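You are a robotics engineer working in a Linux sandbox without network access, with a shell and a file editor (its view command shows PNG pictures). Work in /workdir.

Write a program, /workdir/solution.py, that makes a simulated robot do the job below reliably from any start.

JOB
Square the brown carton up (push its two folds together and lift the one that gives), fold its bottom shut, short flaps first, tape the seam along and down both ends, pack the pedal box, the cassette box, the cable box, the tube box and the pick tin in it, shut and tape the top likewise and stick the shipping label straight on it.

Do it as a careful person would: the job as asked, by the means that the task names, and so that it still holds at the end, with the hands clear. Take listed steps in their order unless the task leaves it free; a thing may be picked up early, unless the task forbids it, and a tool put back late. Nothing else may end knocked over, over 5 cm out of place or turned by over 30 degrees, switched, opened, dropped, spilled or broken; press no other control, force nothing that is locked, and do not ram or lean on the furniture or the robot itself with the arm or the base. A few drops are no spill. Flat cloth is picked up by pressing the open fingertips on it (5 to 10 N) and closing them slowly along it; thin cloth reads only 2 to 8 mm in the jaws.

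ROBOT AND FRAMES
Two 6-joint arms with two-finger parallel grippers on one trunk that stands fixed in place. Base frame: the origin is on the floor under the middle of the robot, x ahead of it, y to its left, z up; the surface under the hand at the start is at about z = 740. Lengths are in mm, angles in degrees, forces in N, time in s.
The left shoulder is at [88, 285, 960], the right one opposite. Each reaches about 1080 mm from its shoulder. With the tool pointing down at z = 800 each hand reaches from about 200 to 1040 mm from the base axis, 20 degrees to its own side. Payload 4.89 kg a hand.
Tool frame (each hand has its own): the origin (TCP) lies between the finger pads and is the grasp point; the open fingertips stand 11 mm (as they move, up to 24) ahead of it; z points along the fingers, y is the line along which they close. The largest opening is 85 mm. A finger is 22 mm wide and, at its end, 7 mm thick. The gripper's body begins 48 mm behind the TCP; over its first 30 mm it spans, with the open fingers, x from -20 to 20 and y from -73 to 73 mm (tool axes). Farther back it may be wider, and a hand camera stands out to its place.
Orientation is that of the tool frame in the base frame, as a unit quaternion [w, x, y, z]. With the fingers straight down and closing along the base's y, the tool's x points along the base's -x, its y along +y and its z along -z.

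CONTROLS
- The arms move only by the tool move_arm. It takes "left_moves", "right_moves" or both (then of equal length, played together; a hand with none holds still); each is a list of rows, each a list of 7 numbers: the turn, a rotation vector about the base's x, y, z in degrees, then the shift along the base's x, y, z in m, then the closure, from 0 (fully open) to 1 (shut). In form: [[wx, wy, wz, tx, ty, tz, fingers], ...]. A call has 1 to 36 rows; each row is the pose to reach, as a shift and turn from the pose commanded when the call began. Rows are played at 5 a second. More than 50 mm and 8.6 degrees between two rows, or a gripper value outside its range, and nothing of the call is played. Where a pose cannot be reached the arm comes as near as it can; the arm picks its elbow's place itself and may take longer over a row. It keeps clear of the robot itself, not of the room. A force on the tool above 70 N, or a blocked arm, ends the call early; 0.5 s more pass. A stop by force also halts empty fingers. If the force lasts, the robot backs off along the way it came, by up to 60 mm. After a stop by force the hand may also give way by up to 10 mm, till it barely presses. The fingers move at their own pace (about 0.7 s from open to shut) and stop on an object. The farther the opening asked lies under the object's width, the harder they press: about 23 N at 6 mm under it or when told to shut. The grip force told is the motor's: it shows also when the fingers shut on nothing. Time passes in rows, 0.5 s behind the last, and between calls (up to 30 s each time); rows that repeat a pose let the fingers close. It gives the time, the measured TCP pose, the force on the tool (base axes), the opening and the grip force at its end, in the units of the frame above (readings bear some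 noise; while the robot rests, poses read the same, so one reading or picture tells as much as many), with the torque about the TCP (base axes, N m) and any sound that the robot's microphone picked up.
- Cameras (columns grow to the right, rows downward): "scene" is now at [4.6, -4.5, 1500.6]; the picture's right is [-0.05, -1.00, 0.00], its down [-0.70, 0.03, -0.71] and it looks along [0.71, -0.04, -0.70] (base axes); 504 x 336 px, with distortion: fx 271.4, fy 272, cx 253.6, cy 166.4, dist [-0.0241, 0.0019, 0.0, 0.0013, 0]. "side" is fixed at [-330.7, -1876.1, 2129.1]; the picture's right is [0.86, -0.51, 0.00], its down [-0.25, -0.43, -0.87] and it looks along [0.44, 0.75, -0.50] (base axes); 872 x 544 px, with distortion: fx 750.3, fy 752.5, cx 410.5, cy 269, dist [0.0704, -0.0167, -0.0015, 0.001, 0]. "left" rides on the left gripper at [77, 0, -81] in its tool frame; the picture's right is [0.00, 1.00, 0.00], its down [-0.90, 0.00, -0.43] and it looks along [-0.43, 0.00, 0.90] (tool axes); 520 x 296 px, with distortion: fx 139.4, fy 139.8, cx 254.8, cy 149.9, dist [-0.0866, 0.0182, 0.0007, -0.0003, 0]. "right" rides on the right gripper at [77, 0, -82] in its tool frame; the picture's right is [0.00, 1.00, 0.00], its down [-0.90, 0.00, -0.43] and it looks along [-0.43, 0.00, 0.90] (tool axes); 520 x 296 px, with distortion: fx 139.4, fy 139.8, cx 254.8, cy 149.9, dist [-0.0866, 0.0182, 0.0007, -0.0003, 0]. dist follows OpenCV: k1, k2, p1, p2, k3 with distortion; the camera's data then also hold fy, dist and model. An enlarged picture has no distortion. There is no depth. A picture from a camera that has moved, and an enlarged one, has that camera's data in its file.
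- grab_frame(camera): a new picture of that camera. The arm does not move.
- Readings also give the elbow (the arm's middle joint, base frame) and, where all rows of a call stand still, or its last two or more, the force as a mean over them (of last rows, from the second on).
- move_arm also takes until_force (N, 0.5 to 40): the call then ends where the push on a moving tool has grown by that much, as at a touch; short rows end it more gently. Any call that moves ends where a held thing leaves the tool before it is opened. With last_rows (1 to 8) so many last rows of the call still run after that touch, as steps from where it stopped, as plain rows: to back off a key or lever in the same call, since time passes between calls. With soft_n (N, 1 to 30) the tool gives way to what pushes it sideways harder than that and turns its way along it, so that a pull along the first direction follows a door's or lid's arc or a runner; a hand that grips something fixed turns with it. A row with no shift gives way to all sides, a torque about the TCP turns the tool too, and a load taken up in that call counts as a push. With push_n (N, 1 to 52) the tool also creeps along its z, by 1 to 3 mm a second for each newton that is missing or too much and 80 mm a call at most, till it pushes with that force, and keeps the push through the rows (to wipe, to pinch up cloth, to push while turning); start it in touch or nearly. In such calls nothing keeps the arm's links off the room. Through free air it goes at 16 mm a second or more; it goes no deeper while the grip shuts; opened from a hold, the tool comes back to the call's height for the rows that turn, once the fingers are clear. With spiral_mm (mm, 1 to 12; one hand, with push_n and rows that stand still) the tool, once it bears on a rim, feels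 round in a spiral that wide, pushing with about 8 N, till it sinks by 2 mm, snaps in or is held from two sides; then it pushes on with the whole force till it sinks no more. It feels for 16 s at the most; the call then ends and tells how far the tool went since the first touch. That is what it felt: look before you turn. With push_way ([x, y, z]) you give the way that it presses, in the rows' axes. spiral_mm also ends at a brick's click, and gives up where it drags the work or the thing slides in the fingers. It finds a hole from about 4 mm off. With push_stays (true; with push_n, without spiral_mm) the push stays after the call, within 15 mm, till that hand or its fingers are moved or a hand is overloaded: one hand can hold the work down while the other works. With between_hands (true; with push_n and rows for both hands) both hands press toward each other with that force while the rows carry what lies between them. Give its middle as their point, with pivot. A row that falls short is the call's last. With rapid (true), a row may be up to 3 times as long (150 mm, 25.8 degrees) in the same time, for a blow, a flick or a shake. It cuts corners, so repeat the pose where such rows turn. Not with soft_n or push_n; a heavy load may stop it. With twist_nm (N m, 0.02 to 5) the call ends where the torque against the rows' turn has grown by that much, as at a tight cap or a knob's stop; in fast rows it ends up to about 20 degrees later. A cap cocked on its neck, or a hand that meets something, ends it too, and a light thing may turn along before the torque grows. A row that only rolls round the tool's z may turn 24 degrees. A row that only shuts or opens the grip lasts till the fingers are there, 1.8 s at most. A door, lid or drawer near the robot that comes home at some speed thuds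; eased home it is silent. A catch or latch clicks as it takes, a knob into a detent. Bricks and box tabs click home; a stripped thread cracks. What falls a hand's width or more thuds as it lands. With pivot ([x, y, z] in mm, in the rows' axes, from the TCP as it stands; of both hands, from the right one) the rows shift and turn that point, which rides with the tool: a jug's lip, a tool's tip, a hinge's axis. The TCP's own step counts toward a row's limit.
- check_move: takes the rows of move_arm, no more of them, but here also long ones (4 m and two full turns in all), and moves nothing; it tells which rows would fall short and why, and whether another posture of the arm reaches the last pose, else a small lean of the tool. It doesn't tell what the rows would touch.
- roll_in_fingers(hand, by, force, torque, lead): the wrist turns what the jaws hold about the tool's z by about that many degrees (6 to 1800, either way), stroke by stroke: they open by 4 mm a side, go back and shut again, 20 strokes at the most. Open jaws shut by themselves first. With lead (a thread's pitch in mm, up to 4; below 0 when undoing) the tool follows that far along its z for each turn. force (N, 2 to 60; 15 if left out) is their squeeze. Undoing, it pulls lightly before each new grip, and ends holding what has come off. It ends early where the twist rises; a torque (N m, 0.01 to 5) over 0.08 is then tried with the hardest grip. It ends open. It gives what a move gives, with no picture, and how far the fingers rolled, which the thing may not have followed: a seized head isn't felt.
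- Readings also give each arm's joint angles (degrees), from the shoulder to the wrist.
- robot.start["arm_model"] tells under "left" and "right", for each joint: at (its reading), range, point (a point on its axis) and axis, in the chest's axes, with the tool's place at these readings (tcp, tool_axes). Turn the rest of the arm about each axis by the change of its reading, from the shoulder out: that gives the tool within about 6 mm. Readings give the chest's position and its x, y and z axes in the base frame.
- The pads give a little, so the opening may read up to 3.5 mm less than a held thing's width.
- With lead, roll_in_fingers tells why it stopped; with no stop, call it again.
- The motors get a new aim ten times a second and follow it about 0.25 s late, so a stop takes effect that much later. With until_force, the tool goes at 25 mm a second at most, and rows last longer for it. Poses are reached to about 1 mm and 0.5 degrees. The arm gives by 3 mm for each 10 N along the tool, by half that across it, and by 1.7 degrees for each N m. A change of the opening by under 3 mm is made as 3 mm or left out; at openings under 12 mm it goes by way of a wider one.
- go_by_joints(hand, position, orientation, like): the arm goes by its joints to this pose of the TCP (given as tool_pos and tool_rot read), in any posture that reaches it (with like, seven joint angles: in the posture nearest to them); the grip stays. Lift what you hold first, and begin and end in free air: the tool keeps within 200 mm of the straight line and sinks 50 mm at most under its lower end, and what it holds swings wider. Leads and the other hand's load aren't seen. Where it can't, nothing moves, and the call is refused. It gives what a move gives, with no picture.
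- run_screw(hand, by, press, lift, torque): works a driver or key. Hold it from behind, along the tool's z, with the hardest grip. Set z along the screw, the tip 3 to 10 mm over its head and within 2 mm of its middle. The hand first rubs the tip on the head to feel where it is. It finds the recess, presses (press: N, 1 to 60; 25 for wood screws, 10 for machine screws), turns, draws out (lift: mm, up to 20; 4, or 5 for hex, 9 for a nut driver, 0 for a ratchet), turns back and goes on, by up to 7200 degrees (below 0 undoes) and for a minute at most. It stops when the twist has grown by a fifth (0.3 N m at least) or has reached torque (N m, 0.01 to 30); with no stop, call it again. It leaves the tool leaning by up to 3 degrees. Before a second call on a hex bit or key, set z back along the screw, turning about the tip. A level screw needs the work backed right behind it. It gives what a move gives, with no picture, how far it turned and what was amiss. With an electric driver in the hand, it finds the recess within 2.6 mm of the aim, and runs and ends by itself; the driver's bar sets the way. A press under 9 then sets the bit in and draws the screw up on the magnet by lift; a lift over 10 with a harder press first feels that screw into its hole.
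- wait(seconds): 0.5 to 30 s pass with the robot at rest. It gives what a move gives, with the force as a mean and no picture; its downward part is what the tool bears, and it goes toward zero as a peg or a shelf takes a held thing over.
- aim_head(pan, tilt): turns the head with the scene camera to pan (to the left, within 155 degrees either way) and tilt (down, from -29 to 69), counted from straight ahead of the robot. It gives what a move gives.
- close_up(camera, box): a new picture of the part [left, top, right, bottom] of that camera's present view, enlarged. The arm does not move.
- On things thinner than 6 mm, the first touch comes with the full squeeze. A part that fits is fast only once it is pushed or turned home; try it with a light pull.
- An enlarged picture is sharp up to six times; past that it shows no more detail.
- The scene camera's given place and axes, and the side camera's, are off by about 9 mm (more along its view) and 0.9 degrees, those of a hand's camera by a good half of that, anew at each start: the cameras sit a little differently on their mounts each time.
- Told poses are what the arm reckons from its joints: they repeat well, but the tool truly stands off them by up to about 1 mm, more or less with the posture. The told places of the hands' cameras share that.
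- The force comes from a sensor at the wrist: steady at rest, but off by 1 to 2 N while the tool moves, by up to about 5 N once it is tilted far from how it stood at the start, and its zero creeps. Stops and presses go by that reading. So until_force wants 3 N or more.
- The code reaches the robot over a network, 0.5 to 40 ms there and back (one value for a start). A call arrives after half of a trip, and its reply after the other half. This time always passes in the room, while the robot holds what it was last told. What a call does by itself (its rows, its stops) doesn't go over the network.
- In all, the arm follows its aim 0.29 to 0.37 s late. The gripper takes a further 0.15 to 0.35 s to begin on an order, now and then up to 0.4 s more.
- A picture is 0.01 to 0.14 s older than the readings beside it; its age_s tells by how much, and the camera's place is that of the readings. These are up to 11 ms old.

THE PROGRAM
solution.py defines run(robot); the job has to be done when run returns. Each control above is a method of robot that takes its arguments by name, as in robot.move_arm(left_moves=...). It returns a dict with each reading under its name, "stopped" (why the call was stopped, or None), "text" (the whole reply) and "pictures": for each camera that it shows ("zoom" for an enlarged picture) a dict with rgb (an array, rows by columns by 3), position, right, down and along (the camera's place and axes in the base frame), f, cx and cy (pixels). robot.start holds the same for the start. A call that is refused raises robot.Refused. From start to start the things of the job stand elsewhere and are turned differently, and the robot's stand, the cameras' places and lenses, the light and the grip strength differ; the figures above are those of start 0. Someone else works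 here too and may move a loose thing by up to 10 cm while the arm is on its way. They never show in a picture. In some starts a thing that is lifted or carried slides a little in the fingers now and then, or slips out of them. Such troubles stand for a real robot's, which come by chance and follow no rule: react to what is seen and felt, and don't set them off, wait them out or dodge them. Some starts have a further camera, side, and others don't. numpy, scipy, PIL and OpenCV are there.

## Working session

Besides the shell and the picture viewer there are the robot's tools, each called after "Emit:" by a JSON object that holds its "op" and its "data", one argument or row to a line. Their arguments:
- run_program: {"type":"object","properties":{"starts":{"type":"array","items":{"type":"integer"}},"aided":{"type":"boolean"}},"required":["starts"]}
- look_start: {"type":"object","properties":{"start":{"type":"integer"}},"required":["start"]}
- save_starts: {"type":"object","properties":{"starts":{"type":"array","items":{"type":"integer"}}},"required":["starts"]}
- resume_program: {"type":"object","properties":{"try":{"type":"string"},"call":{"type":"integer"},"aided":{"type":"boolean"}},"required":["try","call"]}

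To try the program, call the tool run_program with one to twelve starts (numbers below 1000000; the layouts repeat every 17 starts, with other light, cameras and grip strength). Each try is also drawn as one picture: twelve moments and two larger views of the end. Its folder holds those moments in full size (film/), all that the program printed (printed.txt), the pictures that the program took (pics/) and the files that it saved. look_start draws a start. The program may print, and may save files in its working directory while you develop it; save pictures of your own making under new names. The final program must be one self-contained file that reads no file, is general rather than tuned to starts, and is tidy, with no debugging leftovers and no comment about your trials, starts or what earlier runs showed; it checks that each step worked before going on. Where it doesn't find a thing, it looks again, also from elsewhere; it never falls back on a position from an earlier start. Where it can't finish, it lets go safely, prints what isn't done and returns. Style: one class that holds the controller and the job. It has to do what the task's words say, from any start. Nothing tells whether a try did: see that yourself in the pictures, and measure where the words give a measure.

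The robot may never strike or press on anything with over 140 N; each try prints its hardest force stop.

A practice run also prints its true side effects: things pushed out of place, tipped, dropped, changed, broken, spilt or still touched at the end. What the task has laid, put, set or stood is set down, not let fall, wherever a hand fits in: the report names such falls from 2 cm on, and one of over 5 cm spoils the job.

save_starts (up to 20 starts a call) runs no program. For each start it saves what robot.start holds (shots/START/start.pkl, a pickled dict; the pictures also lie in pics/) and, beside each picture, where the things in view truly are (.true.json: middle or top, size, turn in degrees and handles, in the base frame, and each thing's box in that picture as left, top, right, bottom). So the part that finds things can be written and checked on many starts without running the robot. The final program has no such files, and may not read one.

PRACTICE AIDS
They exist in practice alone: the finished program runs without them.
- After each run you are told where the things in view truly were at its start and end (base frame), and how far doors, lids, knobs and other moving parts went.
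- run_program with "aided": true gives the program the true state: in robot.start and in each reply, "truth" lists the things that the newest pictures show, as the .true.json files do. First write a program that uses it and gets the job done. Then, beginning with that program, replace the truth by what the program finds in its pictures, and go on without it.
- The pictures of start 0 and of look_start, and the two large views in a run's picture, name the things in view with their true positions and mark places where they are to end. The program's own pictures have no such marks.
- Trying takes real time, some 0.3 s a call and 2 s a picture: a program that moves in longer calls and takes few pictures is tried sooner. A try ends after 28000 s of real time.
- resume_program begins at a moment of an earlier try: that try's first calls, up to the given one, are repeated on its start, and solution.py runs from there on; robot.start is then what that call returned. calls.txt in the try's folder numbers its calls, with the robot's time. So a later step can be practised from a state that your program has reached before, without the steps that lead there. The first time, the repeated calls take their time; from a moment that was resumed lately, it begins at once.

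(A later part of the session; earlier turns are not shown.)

```bash
cd /workdir; sed -n 1,330p src/3_job.py
```

```text
    # --------------------------------------------------------------------------- squaring it up

    def plan_squaring(self):
        """Where there is room to square the carton up, and a function for how crowded a place is for it."""
        room, tall_room, edge = self.map_table()
        rim = outline(FLAT_HALF_WIDTH, FLAT_HALF_LENGTH, 20)

        def cost(state):
            place = Place(vec(*state[:2], 0), state[2])
            folds, walls = at(place, ENDS * FLAT_HALF_LENGTH), at(place, ENDS * HALF_LENGTH - X * 30)
            return (10 * cramped(room(at(place, rim)), 12) + cramped(room(folds), 35) + cramped(tall_room(folds), 75)
                    + cramped(tall_room(walls), 90) + 5 * cramped(folds[:, 0], edge + 70)
                    + 5 * cramped(state[0], edge + 95) + np.sum(((state - vec(705, 0, 0)) / vec(7, 9, 2)) ** 2))

        def crowding(place):
            return 20 * cramped(room(at(place, rim)), 12) + cramped(place.p[0], edge + 100)

        x, y, yaw = min(product(range(660, 781, 10), range(-100, 101, 10), range(-20, 21, 5)), key=cost)
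        return Place(vec(x, y, 0), yaw), crowding

    def plan_standing(self):
        """Choose where the erected carton is turned over, and where it is worked on."""
        room, tall_room, edge = self.map_table()

        def cost(middle, hands, needed, give):
            return (cramped(room(middle), 155) + cramped(tall_room(middle + hands), needed)
                    + cramped(middle[0], edge + 100) + np.sum(((middle - (705, -15, 0)) / (4, give, 1)) ** 2))

        walls = np.vstack([ENDS @ rot(Z, yaw).T * HALF_LENGTH for yaw in (0, 25, WORK_YAW)])
        spots = [vec(x, y, 0) for x, y in product(range(670, 716, 5), range(-50, 71, 5))]
        self.turning_spot = min(spots, key=lambda spot: cost(spot, outline(65, 160, 30), 45, 12))
        self.work_spot = Place(min((spot for spot in spots if spot[1] <= 10),
                                   key=lambda spot: cost(spot, walls, 80, 3)), WORK_YAW)

    def slide_flat_carton(self, goal, crowding):
        """Slide and turn the flat carton under two fingertips, stroke by stroke."""
        def on_top(place, hand, height):
            point = at(Place(place.p, place.yaw - skew), (0, 105 * SIDE[hand], height))
            return touching(point, -Z, rot(X, -15 * SIDE[hand]) @ down())

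        for _ in range(8):
            start = self.find(FLAT)
            if distance(start, goal) < 15 and abs(wrap(start.yaw - goal.yaw)) < 5:
                return
            stroke = sliding_route(start, goal, crowding)[:8]
            skew = (stroke[-1].yaw + start.yaw) / 2
            self.move(**{hand: [Pose(reachable(hand, on_top(start, hand, 0).p, 220), opening=SHUT),
                                on_top(start, hand, 45), Pose()] for hand in SIDE})
            if same_place(self.recheck(FLAT), start):
                unloaded = {hand: self.force(hand) for hand in SIDE}
                self.move(**{hand: [on_top(start, hand, 10), Pose()] for hand in SIDE}, step=12)
                heights = {hand: 10 - self.bear(hand, -Z, 7, unloaded[hand], 2.5, 6) for hand in SIDE}
                self.move(**{hand: [on_top(place, hand, heights[hand]) for place in stroke] for hand in SIDE}, step=15)
                self.places[FLAT] = stroke[-1]
            self.park(LEFT, RIGHT)
        raise RuntimeError("the flat carton does not slide into place")

    def push_folds(self, flat, firmness):
        """Push the folds together until the right one rises, and follow it up."""
        self.move(frame=flat, step=20, **{hand: [on_fold(hand, FLAT_HALF_LENGTH + 10, 8)] for hand in SIDE})
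        self.move([on_fold(LEFT, FLAT_HALF_LENGTH + gap, 4) for gap in (10, -2)],
                  [on_fold(RIGHT, FLAT_HALF_LENGTH + gap, 7) for gap in (10, -2)], flat, step=4)
        left, right = [], []
        for angle, squeeze in ((8, 4 + firmness), (16, 8 + firmness), (26, 4), (35, 2), (45, 1.5), (55, 1), (65, 0),
                               (75, 0), (90, 0)):
            y, lean = FLAT_HALF_LENGTH - 74 * (1 - cos(angle)) - squeeze, np.interp(angle, (45, 85), (15, 40))
            left.append(on_fold(LEFT, y, 4 + 14 * (sin(lean) - sin(15)), lean))
            right.append(on_fold(RIGHT, y, 2 + 148 * sin(angle), np.interp(angle, (35, 90), (15, 60))))
        self.move(left, right, flat, step=10)

    def take_by_end_walls(self, flat):
        """Change to a hold on both end walls without letting the carton fold up again."""
        self.hold = Hold(*flat.p[:2], flat.yaw, LYING, -60, 115)
        outward = rot(Z, flat.yaw) @ Y
        self.go(LEFT, self.off(LEFT, outward * 15 + Z * 40), step=20)
        self.go(LEFT, shifted(on_end_wall(LEFT, LYING, -60, 136), Z * 10)._replace(opening=SHUT),
                on_end_wall(LEFT, LYING, -60, 124), on_end_wall(LEFT, LYING, -60, 115), frame=flat, step=20)
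        middle, high = vec(0, -116, LYING), Z * 60
        first, upright = on_fold(RIGHT, 0, 0, 60), on_end_wall(RIGHT, LYING, 0, 0)
        corner = rot(Y, -60) @ X * 42
        way = [touching(middle + high, Y, between(first, upright, share).R) for share in np.linspace(0, 1, 13)]
        way += [touching(middle + high + (corner - high) * share, Y, rot(Y, -60 * share) @ upright.R)
                for share in np.linspace(0, 1, 9)[1:]]
        way += [touching(middle + corner * (1 - share), Y, rot(Y, -60) @ upright.R, OPEN * share)
                for share in np.linspace(0, 1, 7)[1:]]
        self.go(RIGHT, *way, frame=flat, step=8, turn=8.5)
        self.carry(gap=110)

    def open_carton(self, firmness):
        """From the flat carton to a square one that lies on its side between the hands."""
        self.plan_standing()
        goal, crowding = self.plan_squaring()
        self.slide_flat_carton(goal, crowding)
        flat = self.approach(FLAT, lambda place: self.move(frame=place, **{
            hand: [on_fold(hand, FLAT_HALF_LENGTH + 10, z) for z in (150, 60, 60)] for hand in SIDE}), LEFT, RIGHT)
        if distance(flat, goal) > 25:
            raise RuntimeError("the flat carton has been moved")
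        self.push_folds(flat, next(firmness))
        self.take_by_end_walls(flat)
        lying = shifted(flat, Z * LYING)
        size = (2 * FLAT_HALF_WIDTH, 2 * HALF_LENGTH, 2 * HALF_WIDTH)
        found = spot_box(self.look(SCENE, lying.p, 560), lying, size, 12, 3)
        if found.fit < 0.35 or self.squeeze() < 2:
            self.carry(gap=170, step=8)
            raise RuntimeError("the carton did not open")

    def overfold(self, angle):
        """Shear the held carton past square, so that its creases spring back to square."""
        shears = np.linspace(0, angle, 9)
        shifts = [rot(Z, self.hold.yaw) @ vec(sin(shear), cos(shear) - 1, 0) * 110
                  for shear in (*shears[1:], *shears[-2::-1])]
        self.move(step=12, **{hand: [self.off(hand, shift * SIDE[hand]) for shift in shifts] for hand in SIDE})

    def square_up(self):
        """From the flat carton to a square one that stands bottom up."""
        self.attempt(self.open_carton, iter((0, 2, 3, 1)), tries=4)
        self.tip_over(157)
        self.overfold(52)
        self.set_down(BOTTOM_UP)
        self.level, self.height = BOTTOM_UP, BOTTOM_UP + HINGE + 2
        self.bring_to_work()

    # ------------------------------------------------------------- the carton between the hands

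    def carry(self, step=20, **changes):
        """Move the hands as one pair on the carton's end walls."""
        start, self.hold = self.hold, self.hold._replace(**changes)
        turn = abs(self.hold.yaw - start.yaw) + abs(self.hold.pitch - start.pitch)
        holds = [Hold(*hold) for hold in np.linspace(start, self.hold, int(turn / 7.5) + 2)[1:]]
        self.move(**{hand: [holding(hand, hold) for hold in holds] for hand in SIDE}, step=step)

    def squeeze(self):
        """The force with which the hands press the carton between them."""
        return (self.force(LEFT) - self.force(RIGHT)) @ rot(Z, self.hold.yaw) @ Y / 2

    def flank(self, pitch):
        """Bring the hands beside the standing carton's end walls."""
        def beside(place, up):
            return Hold(*place.p[:2], place.yaw, self.level + up, pitch, 140)

        self.find(CARTON)
        place = self.approach(CARTON, lambda seen: self.move(
            **{hand: [holding(hand, beside(seen, 130))] for hand in SIDE}), LEFT, RIGHT)
        self.hold = beside(place, 130)
        self.carry(level=self.level, step=40)

    def seize(self, pitch):
        """With the hands beside the end walls: pitch them and take hold."""
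        self.carry(pitch=pitch)
        idle = self.squeeze()
        self.carry(gap=110)
        if self.squeeze() - idle < 3:
            raise RuntimeError("the carton is not between the hands")

    def set_down(self, level):
        self.carry(level=level + 8)
        self.carry(level=level, step=4)
        self.carry(gap=128, step=6)

    def tip_over(self, level):
        """Turn the held carton by a quarter in the air, its near side upward."""
        self.carry(level=level)
        self.carry(x=self.turning_spot[0], y=self.turning_spot[1], yaw=0, pitch=30)

    def bring_to_work(self):
        """With the hands beside the standing carton: set it on the work spot."""
        level = self.hold.level
        self.seize(-10)
        self.carry(level=level + 6)
        self.carry(x=self.work_spot.p[0], y=self.work_spot.p[1], yaw=self.work_spot.yaw)
        self.set_down(level)
        self.carry(level=level + 50, gap=145)
        self.places[CARTON], self.hold = self.work_spot, None
        self.park(LEFT, RIGHT)
        self.find(CARTON)

    def on_work_spot(self, place):
        return distance(place, self.work_spot) < 24 and abs(place.yaw - self.work_spot.yaw) < 8

    def centre_carton(self):
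        """Find the standing carton, and fetch it back if it has been moved off the work spot."""
        if not self.on_work_spot(self.find(CARTON)):
            self.flank(-10)
            self.bring_to_work()

    def approach_carton(self, hover, *hands):
        self.centre_carton()
        place = self.approach(CARTON, hover, *hands)
        if not self.on_work_spot(place):
            raise RuntimeError("the carton has been moved")
        return place

    def turn_upright(self):
        """Two quarter turns, from bottom up to bottom down."""
        def take_hold():
            self.flank(-60)
            self.seize(-60)

        self.attempt(take_hold)
        self.tip_over(157)
        self.set_down(LYING)
        self.seize(-60)
        self.tip_over(110)
        self.set_down(UPRIGHT + 2)
        self.level, self.height = UPRIGHT, UPRIGHT + HINGE + 2
        self.bring_to_work()

    # ---------------------------------------------------------------------------------- the flaps

    def fold_short_flaps(self):
        """Crease both short flaps, then hold them shut: the right hand lies across one, the left presses the other."""
        hinge = self.level + HINGE

        def creasing(hand, angle, back=0.0, up=0.0):
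            side, lean = SIDE[hand], 40 if hand == LEFT else np.interp(angle, (0, 60), (0, 10))
            return rolling_on_flap(vec(0, (110 + back) * side, hinge + up), Y * side, angle, 54,
                                   rot(X, -lean * side) @ down(-90 * side), 40, angle / 45)

        def across(angle, lean, up=0.0):
            point, _ = on_flap(vec(-33, -110, hinge), -Y, angle, 63)
            return tips_at(point + vec(0, -2 * cos(angle), up), rot(X, lean) @ down(), OPEN, (0, -46))

        def pressing(angle, back=0.0, up=0.0):
            return rolling_on_flap(vec(6, 110 + back, hinge + up), Y, angle, 60, rot(X, -55) @ down(-90), SHUT,
                                   angle / 30)

        def hover(place):
            self.move([Pose(vec(0, 190, hinge + 130), rot(X, -40) @ down(-90), 40)],
                      [Pose(vec(0, -150, hinge + 120), down(90), 40)], place)

        carton = self.approach_carton(hover, LEFT, RIGHT)
        self.move(frame=carton, **{hand: [creasing(hand, 0, 22), creasing(hand, 0, 10)] for hand in SIDE})
        self.move(frame=carton, step=15, **{hand: [creasing(hand, angle) for angle in range(0, 101, 10)]
                                            for hand in SIDE})
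        self.move(frame=carton, step=30, **{hand: [*(creasing(hand, angle) for angle in (80, 60, 40)),
                                                   creasing(hand, 30, 10, 25)] for hand in SIDE})
        carton = self.recheck(CARTON)
        self.move([pressing(35, 10, 35), pressing(35)], [across(35, 0, 35), across(35, 0)], carton, step=30)
        angles = range(40, 91, 10)
        self.move([pressing(angle) for angle in (*angles, 99)],
                  [*(across(angle, min(14, 0.7 * (angle - 35))) for angle in (*angles, 94)),
                   *(across(94 + 3 * share, 14 - 14 * share) for share in (0.25, 0.5, 0.75, 1))], carton, step=15)

    def fold_long_flaps(self, splayed):
        """Fold the far long flap with the left hand, then the near one with the right, which ends on both."""
        hinge = self.level + HINGE + CARD

        def on_far(angle, y=42.0, back=0.0):
            point, inward = on_flap(vec(74, y, hinge), X, angle, np.interp(angle, (0, 30), (68, 62)))
            return touching(point + X * back + inward * angle / 30, inward, rot(Y, 25) @ rot(X, -30) @ down(-90))

        def on_near(angle, back=0.0, up=0.0):
            point, _ = on_flap(vec(-74, -30, hinge), -X, angle, np.interp(angle, (0, 60), (65, 56)))
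            return tips_at(point + vec(18 - back, 0, up), rot(X, 25) @ down(90), 36, (11, 0))

        carton = self.places[CARTON]
        along = rot(Z, carton.yaw) @ Y
        self.go(LEFT, self.off(LEFT, Z * 35 + along * 45), self.off(LEFT, Z * 40 + along * 90),
                placed(carton, on_far(0, 160, 30)))
        carton = self.recheck(CARTON)
        self.go(LEFT, on_far(0, back=25), on_far(0, back=5), frame=carton)
        angles = (0, 5, 10, 15, *range(20, 91, 10))
        if not self.move([placed(carton, on_far(angle)) for angle in angles],
                         [self.off(RIGHT, -Z * np.interp(angle, (0, 40), (0, 6))) for angle in angles],
                         step=15, until_force=14):
            raise RuntimeError("the far long flap jams")
        self.move([self.off(LEFT, -Z * 7)], [self.off(RIGHT, Z * 100), placed(carton, on_near(-splayed, 12, 50)),
                                             placed(carton, on_near(-splayed, 12))])
        if not self.go(RIGHT, *(on_near(angle) for angle in (*range(-splayed, 91, 10), 94)),
                       frame=carton, step=15, until_force=15):
            raise RuntimeError("the near long flap jams")

    def shut(self, splayed):
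        """Fold the upper flaps shut, the short ones first; the left hand is left holding them."""
        self.height = self.level + HINGE + 2
        self.fold_short_flaps()
        self.fold_long_flaps(splayed)
        carton, self.height = self.places[CARTON], self.level + LID
        axes = rot(Z, carton.yaw)
        self.go(LEFT, self.off(LEFT, axes @ vec(0, 10, 25)), placed(carton, on_seam(self.height, 17)), step=20)
        unloaded = self.force(LEFT)
        self.go(LEFT, on_seam(self.height, -3), frame=carton, step=10)
        self.go(RIGHT, self.off(RIGHT, axes @ vec(0, -15, 30)), self.off(RIGHT, axes @ vec(-150, -40, 70)),
                Pose(vec(600, -420, TRAVEL), down(90)))
        self.hold_seam(unloaded)

    def hold_seam(self, unloaded):
        """Make the left hand's touch on the long flaps a firm one, and see that they are down under it."""
        self.bear(LEFT, -Z, 15, unloaded, 2.0, 7)
        pressed, seen = self.force(LEFT)[2] - unloaded[2], self.glance(CARTON)
        if not seen or pressed < 9 or self.pose(LEFT).p[2] > on_seam(self.height, 5).p[2]:
            raise RuntimeError("the flaps are not shut")
        self.places[CARTON] = seen

    def splay_near_flap(self):
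        """Bend the near long flap outward, out of the packing hand's way, while the far one is held."""
        def astride(hand, angle=0.0, up=0.0, opening=30.0):
            side, swing = SIDE[hand], rot(Y, SIDE[hand] * angle)
            hinge = vec(74 * side, 35 * side, UPRIGHT + HINGE + CARD)
            return Pose(hinge + swing @ vec(2 * side, 0, 69 + up), swing @ down(-90 * side), opening)

        carton = self.approach_carton(lambda seen: self.move(
            frame=seen, **{hand: [astride(hand, up=90), astride(hand, up=55)] for hand in SIDE}), LEFT, RIGHT)
        if not self.move([astride(LEFT)], [astride(RIGHT)], carton, step=20, until_force=8):
            raise RuntimeError("the fingers do not get astride the long flaps")
        self.grip(SHUT, LEFT, RIGHT)
        self.go(RIGHT, *(astride(RIGHT, angle, 0, SHUT) for angle in (*np.linspace(0, 75, 11), 66, 56, 47, SPLAY)),
                frame=carton)
        self.grip(30, RIGHT)
        self.go(RIGHT, astride(RIGHT, SPLAY, 65), frame=carton)
        self.grip(30, LEFT)
        self.go(LEFT, astride(LEFT, up=65), frame=carton)
        self.park(LEFT, RIGHT)

    # ------------------------------------------------------------------------------------- taping

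    def approach_gun(self, hover):
        place = self.approach(GUN, hover, RIGHT)
        self.gun_home = self.gun_home or place
        return place

    def turn_gun(self, goal_of):
        """Slide the tape gun round on the table, from where it is found to the place that follows from that."""
        def upright(place, up=0.0):
            return placed(place, Pose(vec(25, 0, 2 + up), down()))

        place = self.approach_gun(lambda seen: self.go(
            RIGHT, upright(seen, 230)._replace(opening=45), upright(seen, 90), Pose()))
        if not self.go(RIGHT, upright(place), step=20, until_force=8):
```

```bash
cd /workdir && sed -n 331,700p src/3_job.py
```

```text
            raise RuntimeError("the fingers do not get round the tape gun's handle")
        self.grip(8, RIGHT)
        self.places[GUN] = goal_of(place)
        self.go(RIGHT, upright(self.places[GUN]), step=12, turn=4)
        self.grip(45, RIGHT)
        self.park(RIGHT)
        self.find(GUN)

    def take_gun(self):
        """Grip the tape gun and lift it."""
        def hover(place):
            over = placed(place, gun_grip())
            self.go(RIGHT, Pose(reachable(RIGHT, over.p, 250), down(90), 45), shifted(over, Z * 110), Pose())

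        if wrist_slack(self.find(GUN)) < 12:
            self.turn_gun(within_wrist_range)
        grip = placed(self.approach_gun(hover), gun_grip())
        self.go(RIGHT, shifted(grip, Z * 60))
        if not self.go(RIGHT, grip, step=15, until_force=12):
            raise RuntimeError("the fingers do not get round the tape gun's handle")
        self.grip(8, RIGHT)
        if not 12 < self.pose(RIGHT).opening < 28:
            raise RuntimeError("the tape gun's handle is not in the fingers")
        self.loads[RIGHT], self.first_hub = Load(GUN, grip._replace(opening=50)), self.look_at_hub()
        self.go(RIGHT, self.off(RIGHT, Z * 70), step=15)
        self.go(RIGHT, self.off(RIGHT, Z * 110))

    def look_at_hub(self):
        hand = self.pose(RIGHT)
        return hub_offset(self.look(RIGHT, hand.p + hand.R @ vec(50, 0, 40), 380), hand)

    def check_grip_on_gun(self):
        """Look how the tape gun sits in the fingers by now; gives that grip."""
        slide = self.look_at_hub() - self.first_hub
        grip = gun_grip(slide * (np.hypot(slide[0], slide[2]) > 5 or abs(slide[3]) > 3))
        self.loads[RIGHT] = Load(GUN, placed(self.places[GUN], grip)._replace(opening=50))
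        return grip

    def run_tape(self):
        """One strip: up the far end wall, along the seam and down the near end wall, where it is cut."""
        carton, top, grip = self.places[CARTON], self.height, gun_grip()
        along = rot(Z, carton.yaw) @ Y

        def roll(*way, **options):
            """Take the roller through points (along the seam, over the top, the handle's lean)."""
            poses = (with_roller_at(grip, y, top + z, lean) for y, z, lean in way)
            return self.go(RIGHT, *poses, frame=carton, **options)

        roll((-165, 60, -5), (-165, 40, -5), step=30, turn=6)
        grip = self.check_grip_on_gun()
        if angle_between(grip, gun_grip()) > 15 or distance(grip, gun_grip()) > 35:
            raise RuntimeError("the tape gun has slid in the fingers")

        # The tape sticks where the roller presses, so each face is felt for first. Corners are passed clear.
        roll((-165, -20, -5), (-145, -53, -5), step=30, turn=6)
        unloaded = self.force(RIGHT)
        roll((-124, -53, -5), step=6)
        carton = shifted(carton, along * (self.bear(RIGHT, along, 6.5, unloaded, 0.6, 12) - 2))
        roll((-122, -4, -5), step=10)
        roll((-127, 2, -5), (-126, 11, -5), (-118, 19, -5), (-105, 19, -5), (-105, 19, -5), step=6)
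        unloaded = self.force(RIGHT)
        roll((-105, 12, -5), step=4)
        grip = shifted(grip, X * self.bear(RIGHT, -Z, 7, unloaded, 2.5, 12))
        if not roll((-20, 12, 0), step=10, until_force=8):
            self.go(RIGHT, self.off(RIGHT, Z * 15), step=10)
            roll((-20, 24, 0), (-20, 12, 0), step=10)

        # Now the tape holds the flaps, and the left hand makes way and keeps the carton from sliding.
        self.go(LEFT, self.off(LEFT, Z * 20 + along * 10), placed(carton, beside_seam(top, 22)))
        idle = self.force(LEFT)
        self.go(LEFT, beside_seam(top, -8), frame=carton, step=6)
        self.bear(LEFT, -Z, 26, idle, 2.3, 8)
        roll((60, 10.5, 25), (104, 9, 42), step=12)
        roll((114, 12, 46), (124, 11, 52), (133, 6, 58), (133, -6, 58), step=6)
        unloaded = self.force(RIGHT)
        roll((124, -8, 58), step=6)
        carton = shifted(carton, -along * (self.bear(RIGHT, -along, 6.5, unloaded, 0.8, 12) - 2))
        roll((122, -51, 58), step=6)

        # Tilting the gun brings its blade onto the tape.
        roll((122, -51, 50), turn=3)
        self.heard = ""
        for lean in range(47, 28, -3):
            roll((122, -51, lean), turn=1.5)
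            if "snap" in self.heard:
                break
        else:
            raise RuntimeError("the tape does not tear off")
        roll((150, -48, lean + 3), step=10)
        self.go(LEFT, self.off(LEFT, vec(30, 60, 60)))
        self.park(LEFT)

    def is_taped(self):
        """Look at the seam and both end walls; the far one shows only to the right hand's camera."""
        carton, top = self.find(CARTON), self.height
        view = self.look(SCENE, carton.p + Z * top / 2, 480)
        covers = [tape_cover(view, carton, (0, -105, top), (0, 105, top)),
                  tape_cover(view, carton, (0, HALF_LENGTH, top - 10), (0, HALF_LENGTH, top - 38))]
        self.go(RIGHT, Pose(at(carton, (-115, -288, top + 110)), rot(X, 25) @ down(), OPEN), Pose())
        view = self.look(RIGHT, at(carton, (0, -HALF_LENGTH, top - 25)), 300)
        covers.append(tape_cover(view, carton, (0, -HALF_LENGTH, top - 10), (0, -HALF_LENGTH, top - 38)))
        self.park(RIGHT)
        return min(covers) > 0.8

    def lay_strip(self):
        """Tape the seam. The left hand holds the flaps down, from folding them or anew."""
        if distance(self.aim[LEFT], placed(self.places[CARTON], on_seam(self.height, -6))) > 25:
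            self.park(LEFT)
            carton = self.approach_carton(lambda seen: self.go(LEFT, on_seam(self.height, 110, 60), frame=seen), LEFT)
            unloaded = self.force(LEFT)
            self.go(LEFT, on_seam(self.height, 15, 60), on_seam(self.height, -3), frame=carton, step=10)
            self.hold_seam(unloaded)
        self.take_gun()
        self.run_tape()
        self.check_grip_on_gun()
        self.put_back(RIGHT)
        self.park(RIGHT)
        if not self.is_taped():
            raise RuntimeError("the tape does not cover the seam and both ends")

    def tidy_gun(self):
        place = self.find(GUN)
        if distance(place, self.gun_home) > 15 or abs(wrap(place.yaw - self.gun_home.yaw)) > 6:
            self.turn_gun(lambda _: self.gun_home)

    def tape(self):
        self.gun_home = None
        self.attempt(self.lay_strip, tries=4, hands=[RIGHT])
        self.attempt(self.tidy_gun)

    # ------------------------------------------------------------------------------------ packing

    def inspect(self, point):
        """Look down on a point of the carton's frame from three sides, and note how the items there lie."""
        carton, views = self.places[CARTON], []
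        for x, y, yaw in ((35, -45, 0), (35, 75, 0), (45, -40, -90)):
            eye = reachable(LEFT, at(carton, point + vec(x, y, 0)), 220)
            self.go(LEFT, Pose(eye, down(carton.yaw + yaw), OPEN), Pose())
            view = self.look(LEFT, at(carton, (*point[:2], 30)), 520)
            views.append(seen_from(carton, without_tools(view, self.places)))
        for item in ITEMS:
            found = spot_in_space(views, item)
            if found and found.fit > 0.6:
                self.boxes[item.name] = found.place

    def on_tray(self, item, grasp):
        """The hand's pose with an item at its place on the tray."""
        (x, y, _), yaw = self.places[item.name]
        return placed(Place(vec(x, y, TRAY_FLOOR), wrap(yaw, 180)), grasp.grip)

    def lift_item(self, item, grasp, pose):
        """Take an item from just above it, and lift it higher than the flaps."""
        if not self.go(LEFT, pose, step=10, until_force=8):
            raise RuntimeError(f"the fingers do not get round the {item.name}")
        self.grip(grasp.size[1] - 8, LEFT)
        if abs(self.pose(LEFT).opening - grasp.size[1]) > 5:
            raise RuntimeError(f"the {item.name} is not in the fingers")
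        self.loads[LEFT] = Load(item.name, self.on_tray(item, grasp))
        self.go(LEFT, self.off(LEFT, Z * 10), self.off(LEFT, Z * 35), self.off(LEFT, Z * 125),
                Pose(reachable(LEFT, pose.p, OVER_FLAPS + grasp.grip.p[2], pose.R)))
        return grasp

    def pick(self, item):
        """Take an item that stands on the tray."""
        grasp = grasp_on(item.size, item.depth, 16)

        def hover(place):
            pose = self.on_tray(item, grasp)
            self.go(LEFT, pose._replace(p=reachable(LEFT, place.p, 220)), shifted(pose, Z * (item.depth + 60)), Pose())

        self.find(item.name)
        self.approach(item.name, hover, LEFT)
        self.go(LEFT, self.off(LEFT, -Z * 45))
        return self.lift_item(item, grasp, self.on_tray(item, grasp))

    def locate(self, item):
        """Look for a fallen item, in the carton first; gives how it lies, in the carton's frame."""
        carton, last = self.places[CARTON], self.places[item.name].p
        view = without_tools(self.look(SCENE, MIDDLE, 1300), self.places)
        glimpses = [middle_of(view, patch, 30) for patch in blobs(coloured(view.rgb, item.colour), 3)]
        glimpses.sort(key=lambda point: np.linalg.norm(point - (carton.p + last) / 2))
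        self.boxes.pop(item.name, None)
        for point in (carton.p, *glimpses, last, *at(carton, outline(170, 200, 200)[::2])):
            self.inspect((point - carton.p) @ rot(Z, carton.yaw))
            if item.name in self.boxes:
                if not is_inside(self.boxes[item.name].p):
                    self.inspect(self.boxes[item.name].p)
                return self.boxes[item.name]
        raise RuntimeError(f"the {item.name} is nowhere to be seen")

    def retrieve(self, item):
        """Take an item from wherever it has fallen; None if it lies well in the carton, out of the fingers' reach."""
        carton, box = self.places[CARTON], self.locate(item)
        others = [other for other in self.boxes.values() if other is not box]
        room, grasp, pose = best_grasp(box, others, 2 - carton.yaw)
        if room < -1 and is_packed(box):
            self.park(LEFT)
            return None
        del self.boxes[item.name]
        pose = placed(carton, pose)
        self.go(LEFT, pose._replace(p=reachable(LEFT, raised(pose, 230).p, 230, pose.R)),
                raised(pose, max(140, pose.p[2] + 45)))
        return self.lift_item(item, grasp, pose)

    def stow(self, item, grasp):
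        """Lower the held item into the carton until it stands on something, let go and see how it lies."""
        room, box, goal = best_slot(grasp, [box for box in self.boxes.values() if is_inside(box.p)])
        if room < -4:
            raise RuntimeError(f"there is no room for the hand with the {item.name}")
        entry = raised(goal, OVER_FLAPS + grasp.grip.p[2])
        self.go(LEFT, entry, frame=self.places[CARTON])
        carton = self.recheck(CARTON)
        self.go(LEFT, entry, raised(goal, max(120 + grasp.grip.p[2], goal.p[2] + 30)), frame=carton, step=30)
        if self.go(LEFT, raised(goal, goal.p[2] + 25), frame=carton, step=10, until_force=8):
            self.go(LEFT, Pose(goal.p - Z * 12), frame=carton, step=8, until_force=4)
        if self.pose(LEFT).p[2] > goal.p[2] + 28:
            self.go(LEFT, entry, frame=carton)
            raise RuntimeError(f"the {item.name} does not go down into the carton")
        self.let_go(LEFT, goal.opening)
        self.boxes[item.name] = box
        self.go(LEFT, raised(goal, goal.p[2] + 40), frame=carton, step=10)
        self.go(LEFT, entry, frame=carton)
        self.inspect(np.zeros(3))
        self.park(LEFT)
        if not is_packed(self.boxes[item.name]):
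            raise RuntimeError(f"the {item.name} does not lie well in the carton")

    def pack_item(self, item, ways_to_take):
        self.centre_carton()
        grasp = next(ways_to_take)(item)
        if grasp:
            self.stow(item, grasp)

    def pack(self):
        self.attempt(self.splay_near_flap)
        for item in ITEMS:
            self.attempt(self.pack_item, item, iter([self.pick] + 4 * [self.retrieve]), tries=5)

    # ---------------------------------------------------------------------------------- the label

    def take_label(self):
        """Pinch the label where it stands out over the feeder's edge, and lift it off."""
        def pinch(back=0.0, up=0.0):
            return tips_at(vec(-66 - back, 0, 7 + up), pinching(0, 25))._replace(opening=36)

        def hover(place):
            self.go(RIGHT, Pose(reachable(RIGHT, at(place, (-140, 0, 0)), 295), down(place.yaw - 90), 36),
                    placed(place, pinch(55, 80)), Pose())

        self.centre_carton()
        self.find(LABEL)
        place = self.approach(LABEL, hover, RIGHT)
        if not self.go(RIGHT, pinch(40), pinch(), frame=place, step=10, until_force=6):
            raise RuntimeError("the fingers do not get round the label's end")
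        self.grip(SHUT, RIGHT)
        self.go(RIGHT, self.off(RIGHT, rot(Z, place.yaw) @ vec(-17, 0, 170)), step=8)
        self.go(RIGHT, Pose(vec(650, -400, TRAVEL), pinching(50, 45)), Pose(vec(700, -200, TRAVEL), pinching(100, 45)),
                step=25, turn=5)
        if self.glance(LABEL):
            raise RuntimeError("the label is still on its feeder")

    def stick_label(self):
        """Let the label's far end touch, lay the rest down over it, let go and dab it on."""
        self.attempt(self.take_label)
        carton, top, R = self.recheck(CARTON), self.height + 2, pinching(90, 45)

        def laying(y, height, opening=SHUT):
            return tips_at(vec(-36, y, top + height), R)._replace(opening=opening)

        def dabbing(y, height):
            return tips_at(vec(-36, y, top + height), rot(X, -15) @ down(-90))

        self.go(RIGHT, laying(25, 160), frame=carton, step=25, turn=5)
        self.go(RIGHT, laying(25, 123), *(laying(80 - 136 * cos(angle), 136 * sin(angle)) for angle in (50, 35, 20, 5)),
                frame=carton, step=8)
        self.go(LEFT, dabbing(50, 100), dabbing(50, 15), frame=carton)
        unloaded = self.force(LEFT)
        self.go(LEFT, dabbing(50, -2), frame=carton, step=5)
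        depth = -2 - self.bear(LEFT, -Z, 8, unloaded, 2.0, 6)
        self.go(RIGHT, *[laying(-56, 14, 12)] * 4, laying(-90, 18, 12), frame=carton, step=5)
        self.go(RIGHT, self.off(RIGHT, vec(-25, -50, 70)), Pose(vec(700, -300, TRAVEL), pinching(100, 45)))
        self.park(RIGHT)
        for y in (68, 25, 0, -25, -48, -68):
            self.go(LEFT, self.off(LEFT, Z * 14), placed(carton, dabbing(y, 12)))
            self.go(LEFT, dabbing(y, depth), Pose(), frame=carton, step=6)
        self.park(LEFT)
        carton = self.find(CARTON)
        found = spot_block(self.look(SCENE, carton.p + Z * top, 420), "white", LABEL_SIZE, self.height)
        if not found or found.fit < 0.8 or abs(wrap(found.place.yaw - carton.yaw - 90, 180)) > 5:
            raise RuntimeError("the label does not lie flat and straight on the carton")

    # ------------------------------------------------------------------------------------ the job

    def steps(self):
        return [("look the table over", lambda: self.attempt(self.survey)),
                ("square the carton up", self.square_up),
                ("fold the bottom shut", lambda: self.attempt(self.shut, 0)),
                ("tape the bottom", self.tape),
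                ("turn the carton upright", self.turn_upright),
                ("pack the five things", self.pack),
                ("fold the top shut", lambda: self.attempt(self.shut, 40)),
                ("tape the top", self.tape),
                ("stick the label on", self.stick_label)]

    def work(self):
        steps = self.steps()
        for index, (_, step) in enumerate(steps):
            try:
                step()
            except Exception as trouble:
                print(f"Giving up: {trouble}. Not done: {'; '.join(name for name, _ in steps[index:])}.")
                with suppress(RuntimeError):
                    self.release(LEFT, RIGHT)
                return
        print("The carton is packed, taped and labelled.")


def run(robot):
    CartonPacker(robot).work()
```

View /workdir/runs/076_start51/film.png

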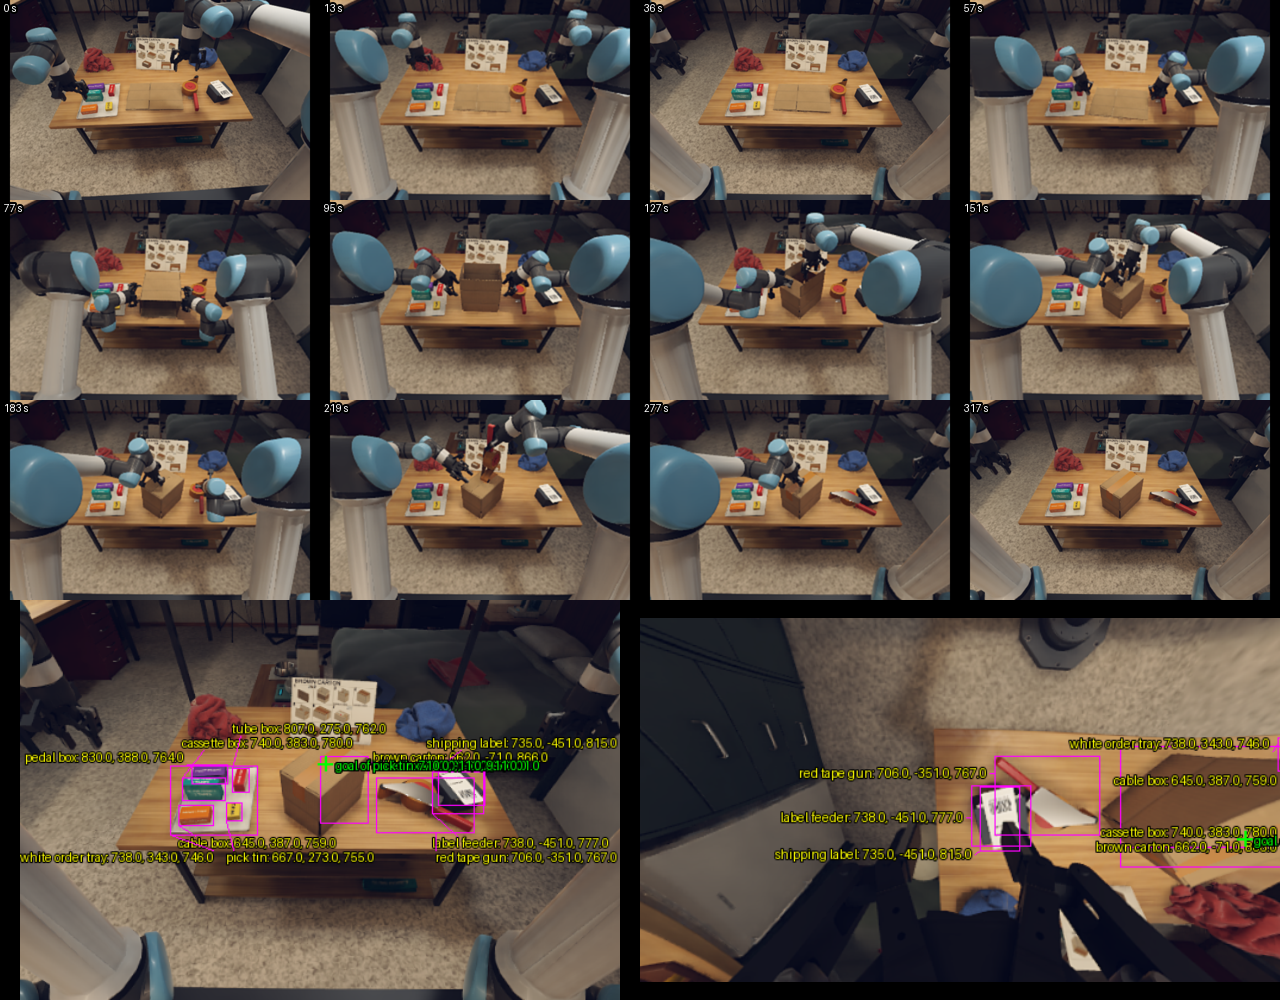

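View /workdir/runs/076_start56/film.png

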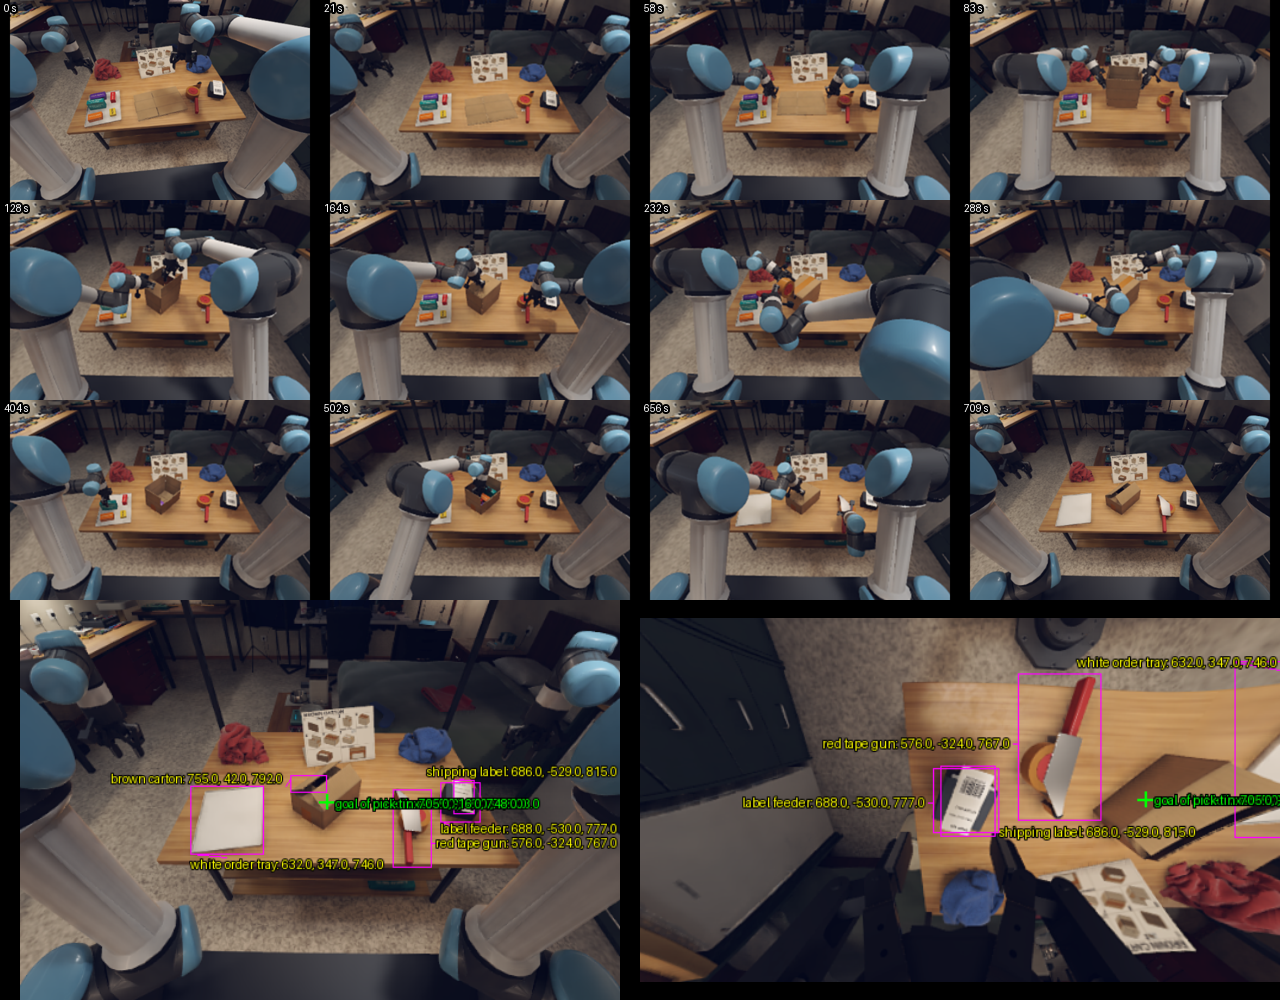

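View /workdir/runs/076_start55/film.png

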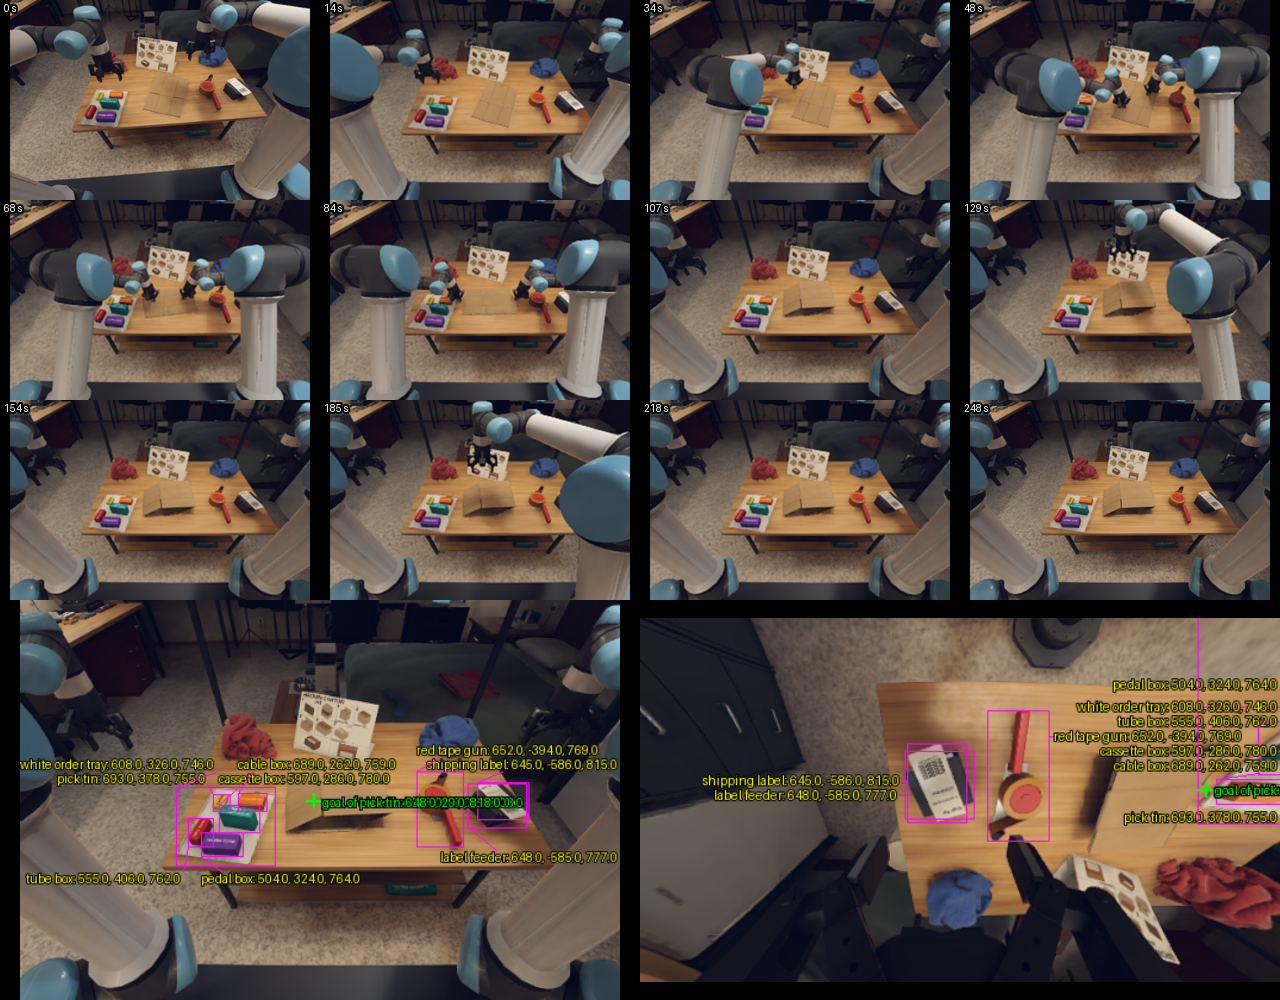

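```bash
cd /workdir && ls runs/076_start51 && cut -c1-200 runs/076_start51/calls.txt | sed -n 95,175p
```

```text
calls.txt
film
film.png
pics
printed.txt
solution.py
95 100.5 s move_arm
96 101.7 s move_arm
97 103.0 s move_arm
98 104.0 s move_arm
99 109.5 s move_arm
100 109.5 s close_up
101 111.3 s close_up
102 116.2 s move_arm
103 116.2 s close_up
104 117.5 s move_arm
105 120.4 s move_arm
106 122.0 s move_arm
107 122.0 s close_up
108 127.4 s move_arm
109 130.2 s move_arm
110 132.7 s move_arm
111 132.7 s close_up
112 134.2 s move_arm
113 139.2 s move_arm
114 143.2 s move_arm
115 148.2 s move_arm
116 150.2 s move_arm
117 151.3 s move_arm
118 154.3 s move_arm
119 155.3 s move_arm
120 156.4 s move_arm
121 156.4 s close_up
122 158.3 s close_up
123 163.0 s move_arm
124 163.1 s close_up
125 167.3 s move_arm
126 169.6 s move_arm
127 170.4 s move_arm
128 172.2 s move_arm
129 173.3 s move_arm
130 176.5 s move_arm
131 176.5 s close_up
132 183.0 s move_arm
133 183.1 s close_up
134 184.1 s move_arm
135 187.2 s move_arm
136 190.1 s move_arm
137 190.1 s grab_frame
138 190.1 s close_up
139 192.2 s move_arm
140 193.6 s move_arm
141 199.2 s move_arm
142 199.2 s grab_frame
143 199.3 s close_up
144 201.2 s move_arm
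145 202.6 s move_arm
146 203.6 s move_arm
147 205.3 s move_arm
148 207.9 s move_arm
149 209.0 s move_arm
150 210.0 s move_arm
151 214.7 s move_arm
152 219.0 s move_arm
153 220.6 s move_arm
154 221.7 s move_arm
155 226.9 s move_arm
156 230.7 s move_arm
157 231.8 s move_arm
158 232.8 s move_arm
159 235.1 s move_arm
160 236.3 s move_arm
161 237.3 s move_arm
162 238.4 s move_arm
163 239.8 s move_arm
164 240.9 s move_arm
165 241.7 s move_arm
166 245.2 s move_arm
167 245.2 s grab_frame
168 245.2 s close_up
169 252.1 s move_arm
170 253.7 s move_arm
171 255.5 s move_arm
172 256.5 s move_arm
173 262.2 s move_arm
174 263.0 s move_arm
175 264.3 s move_arm
```

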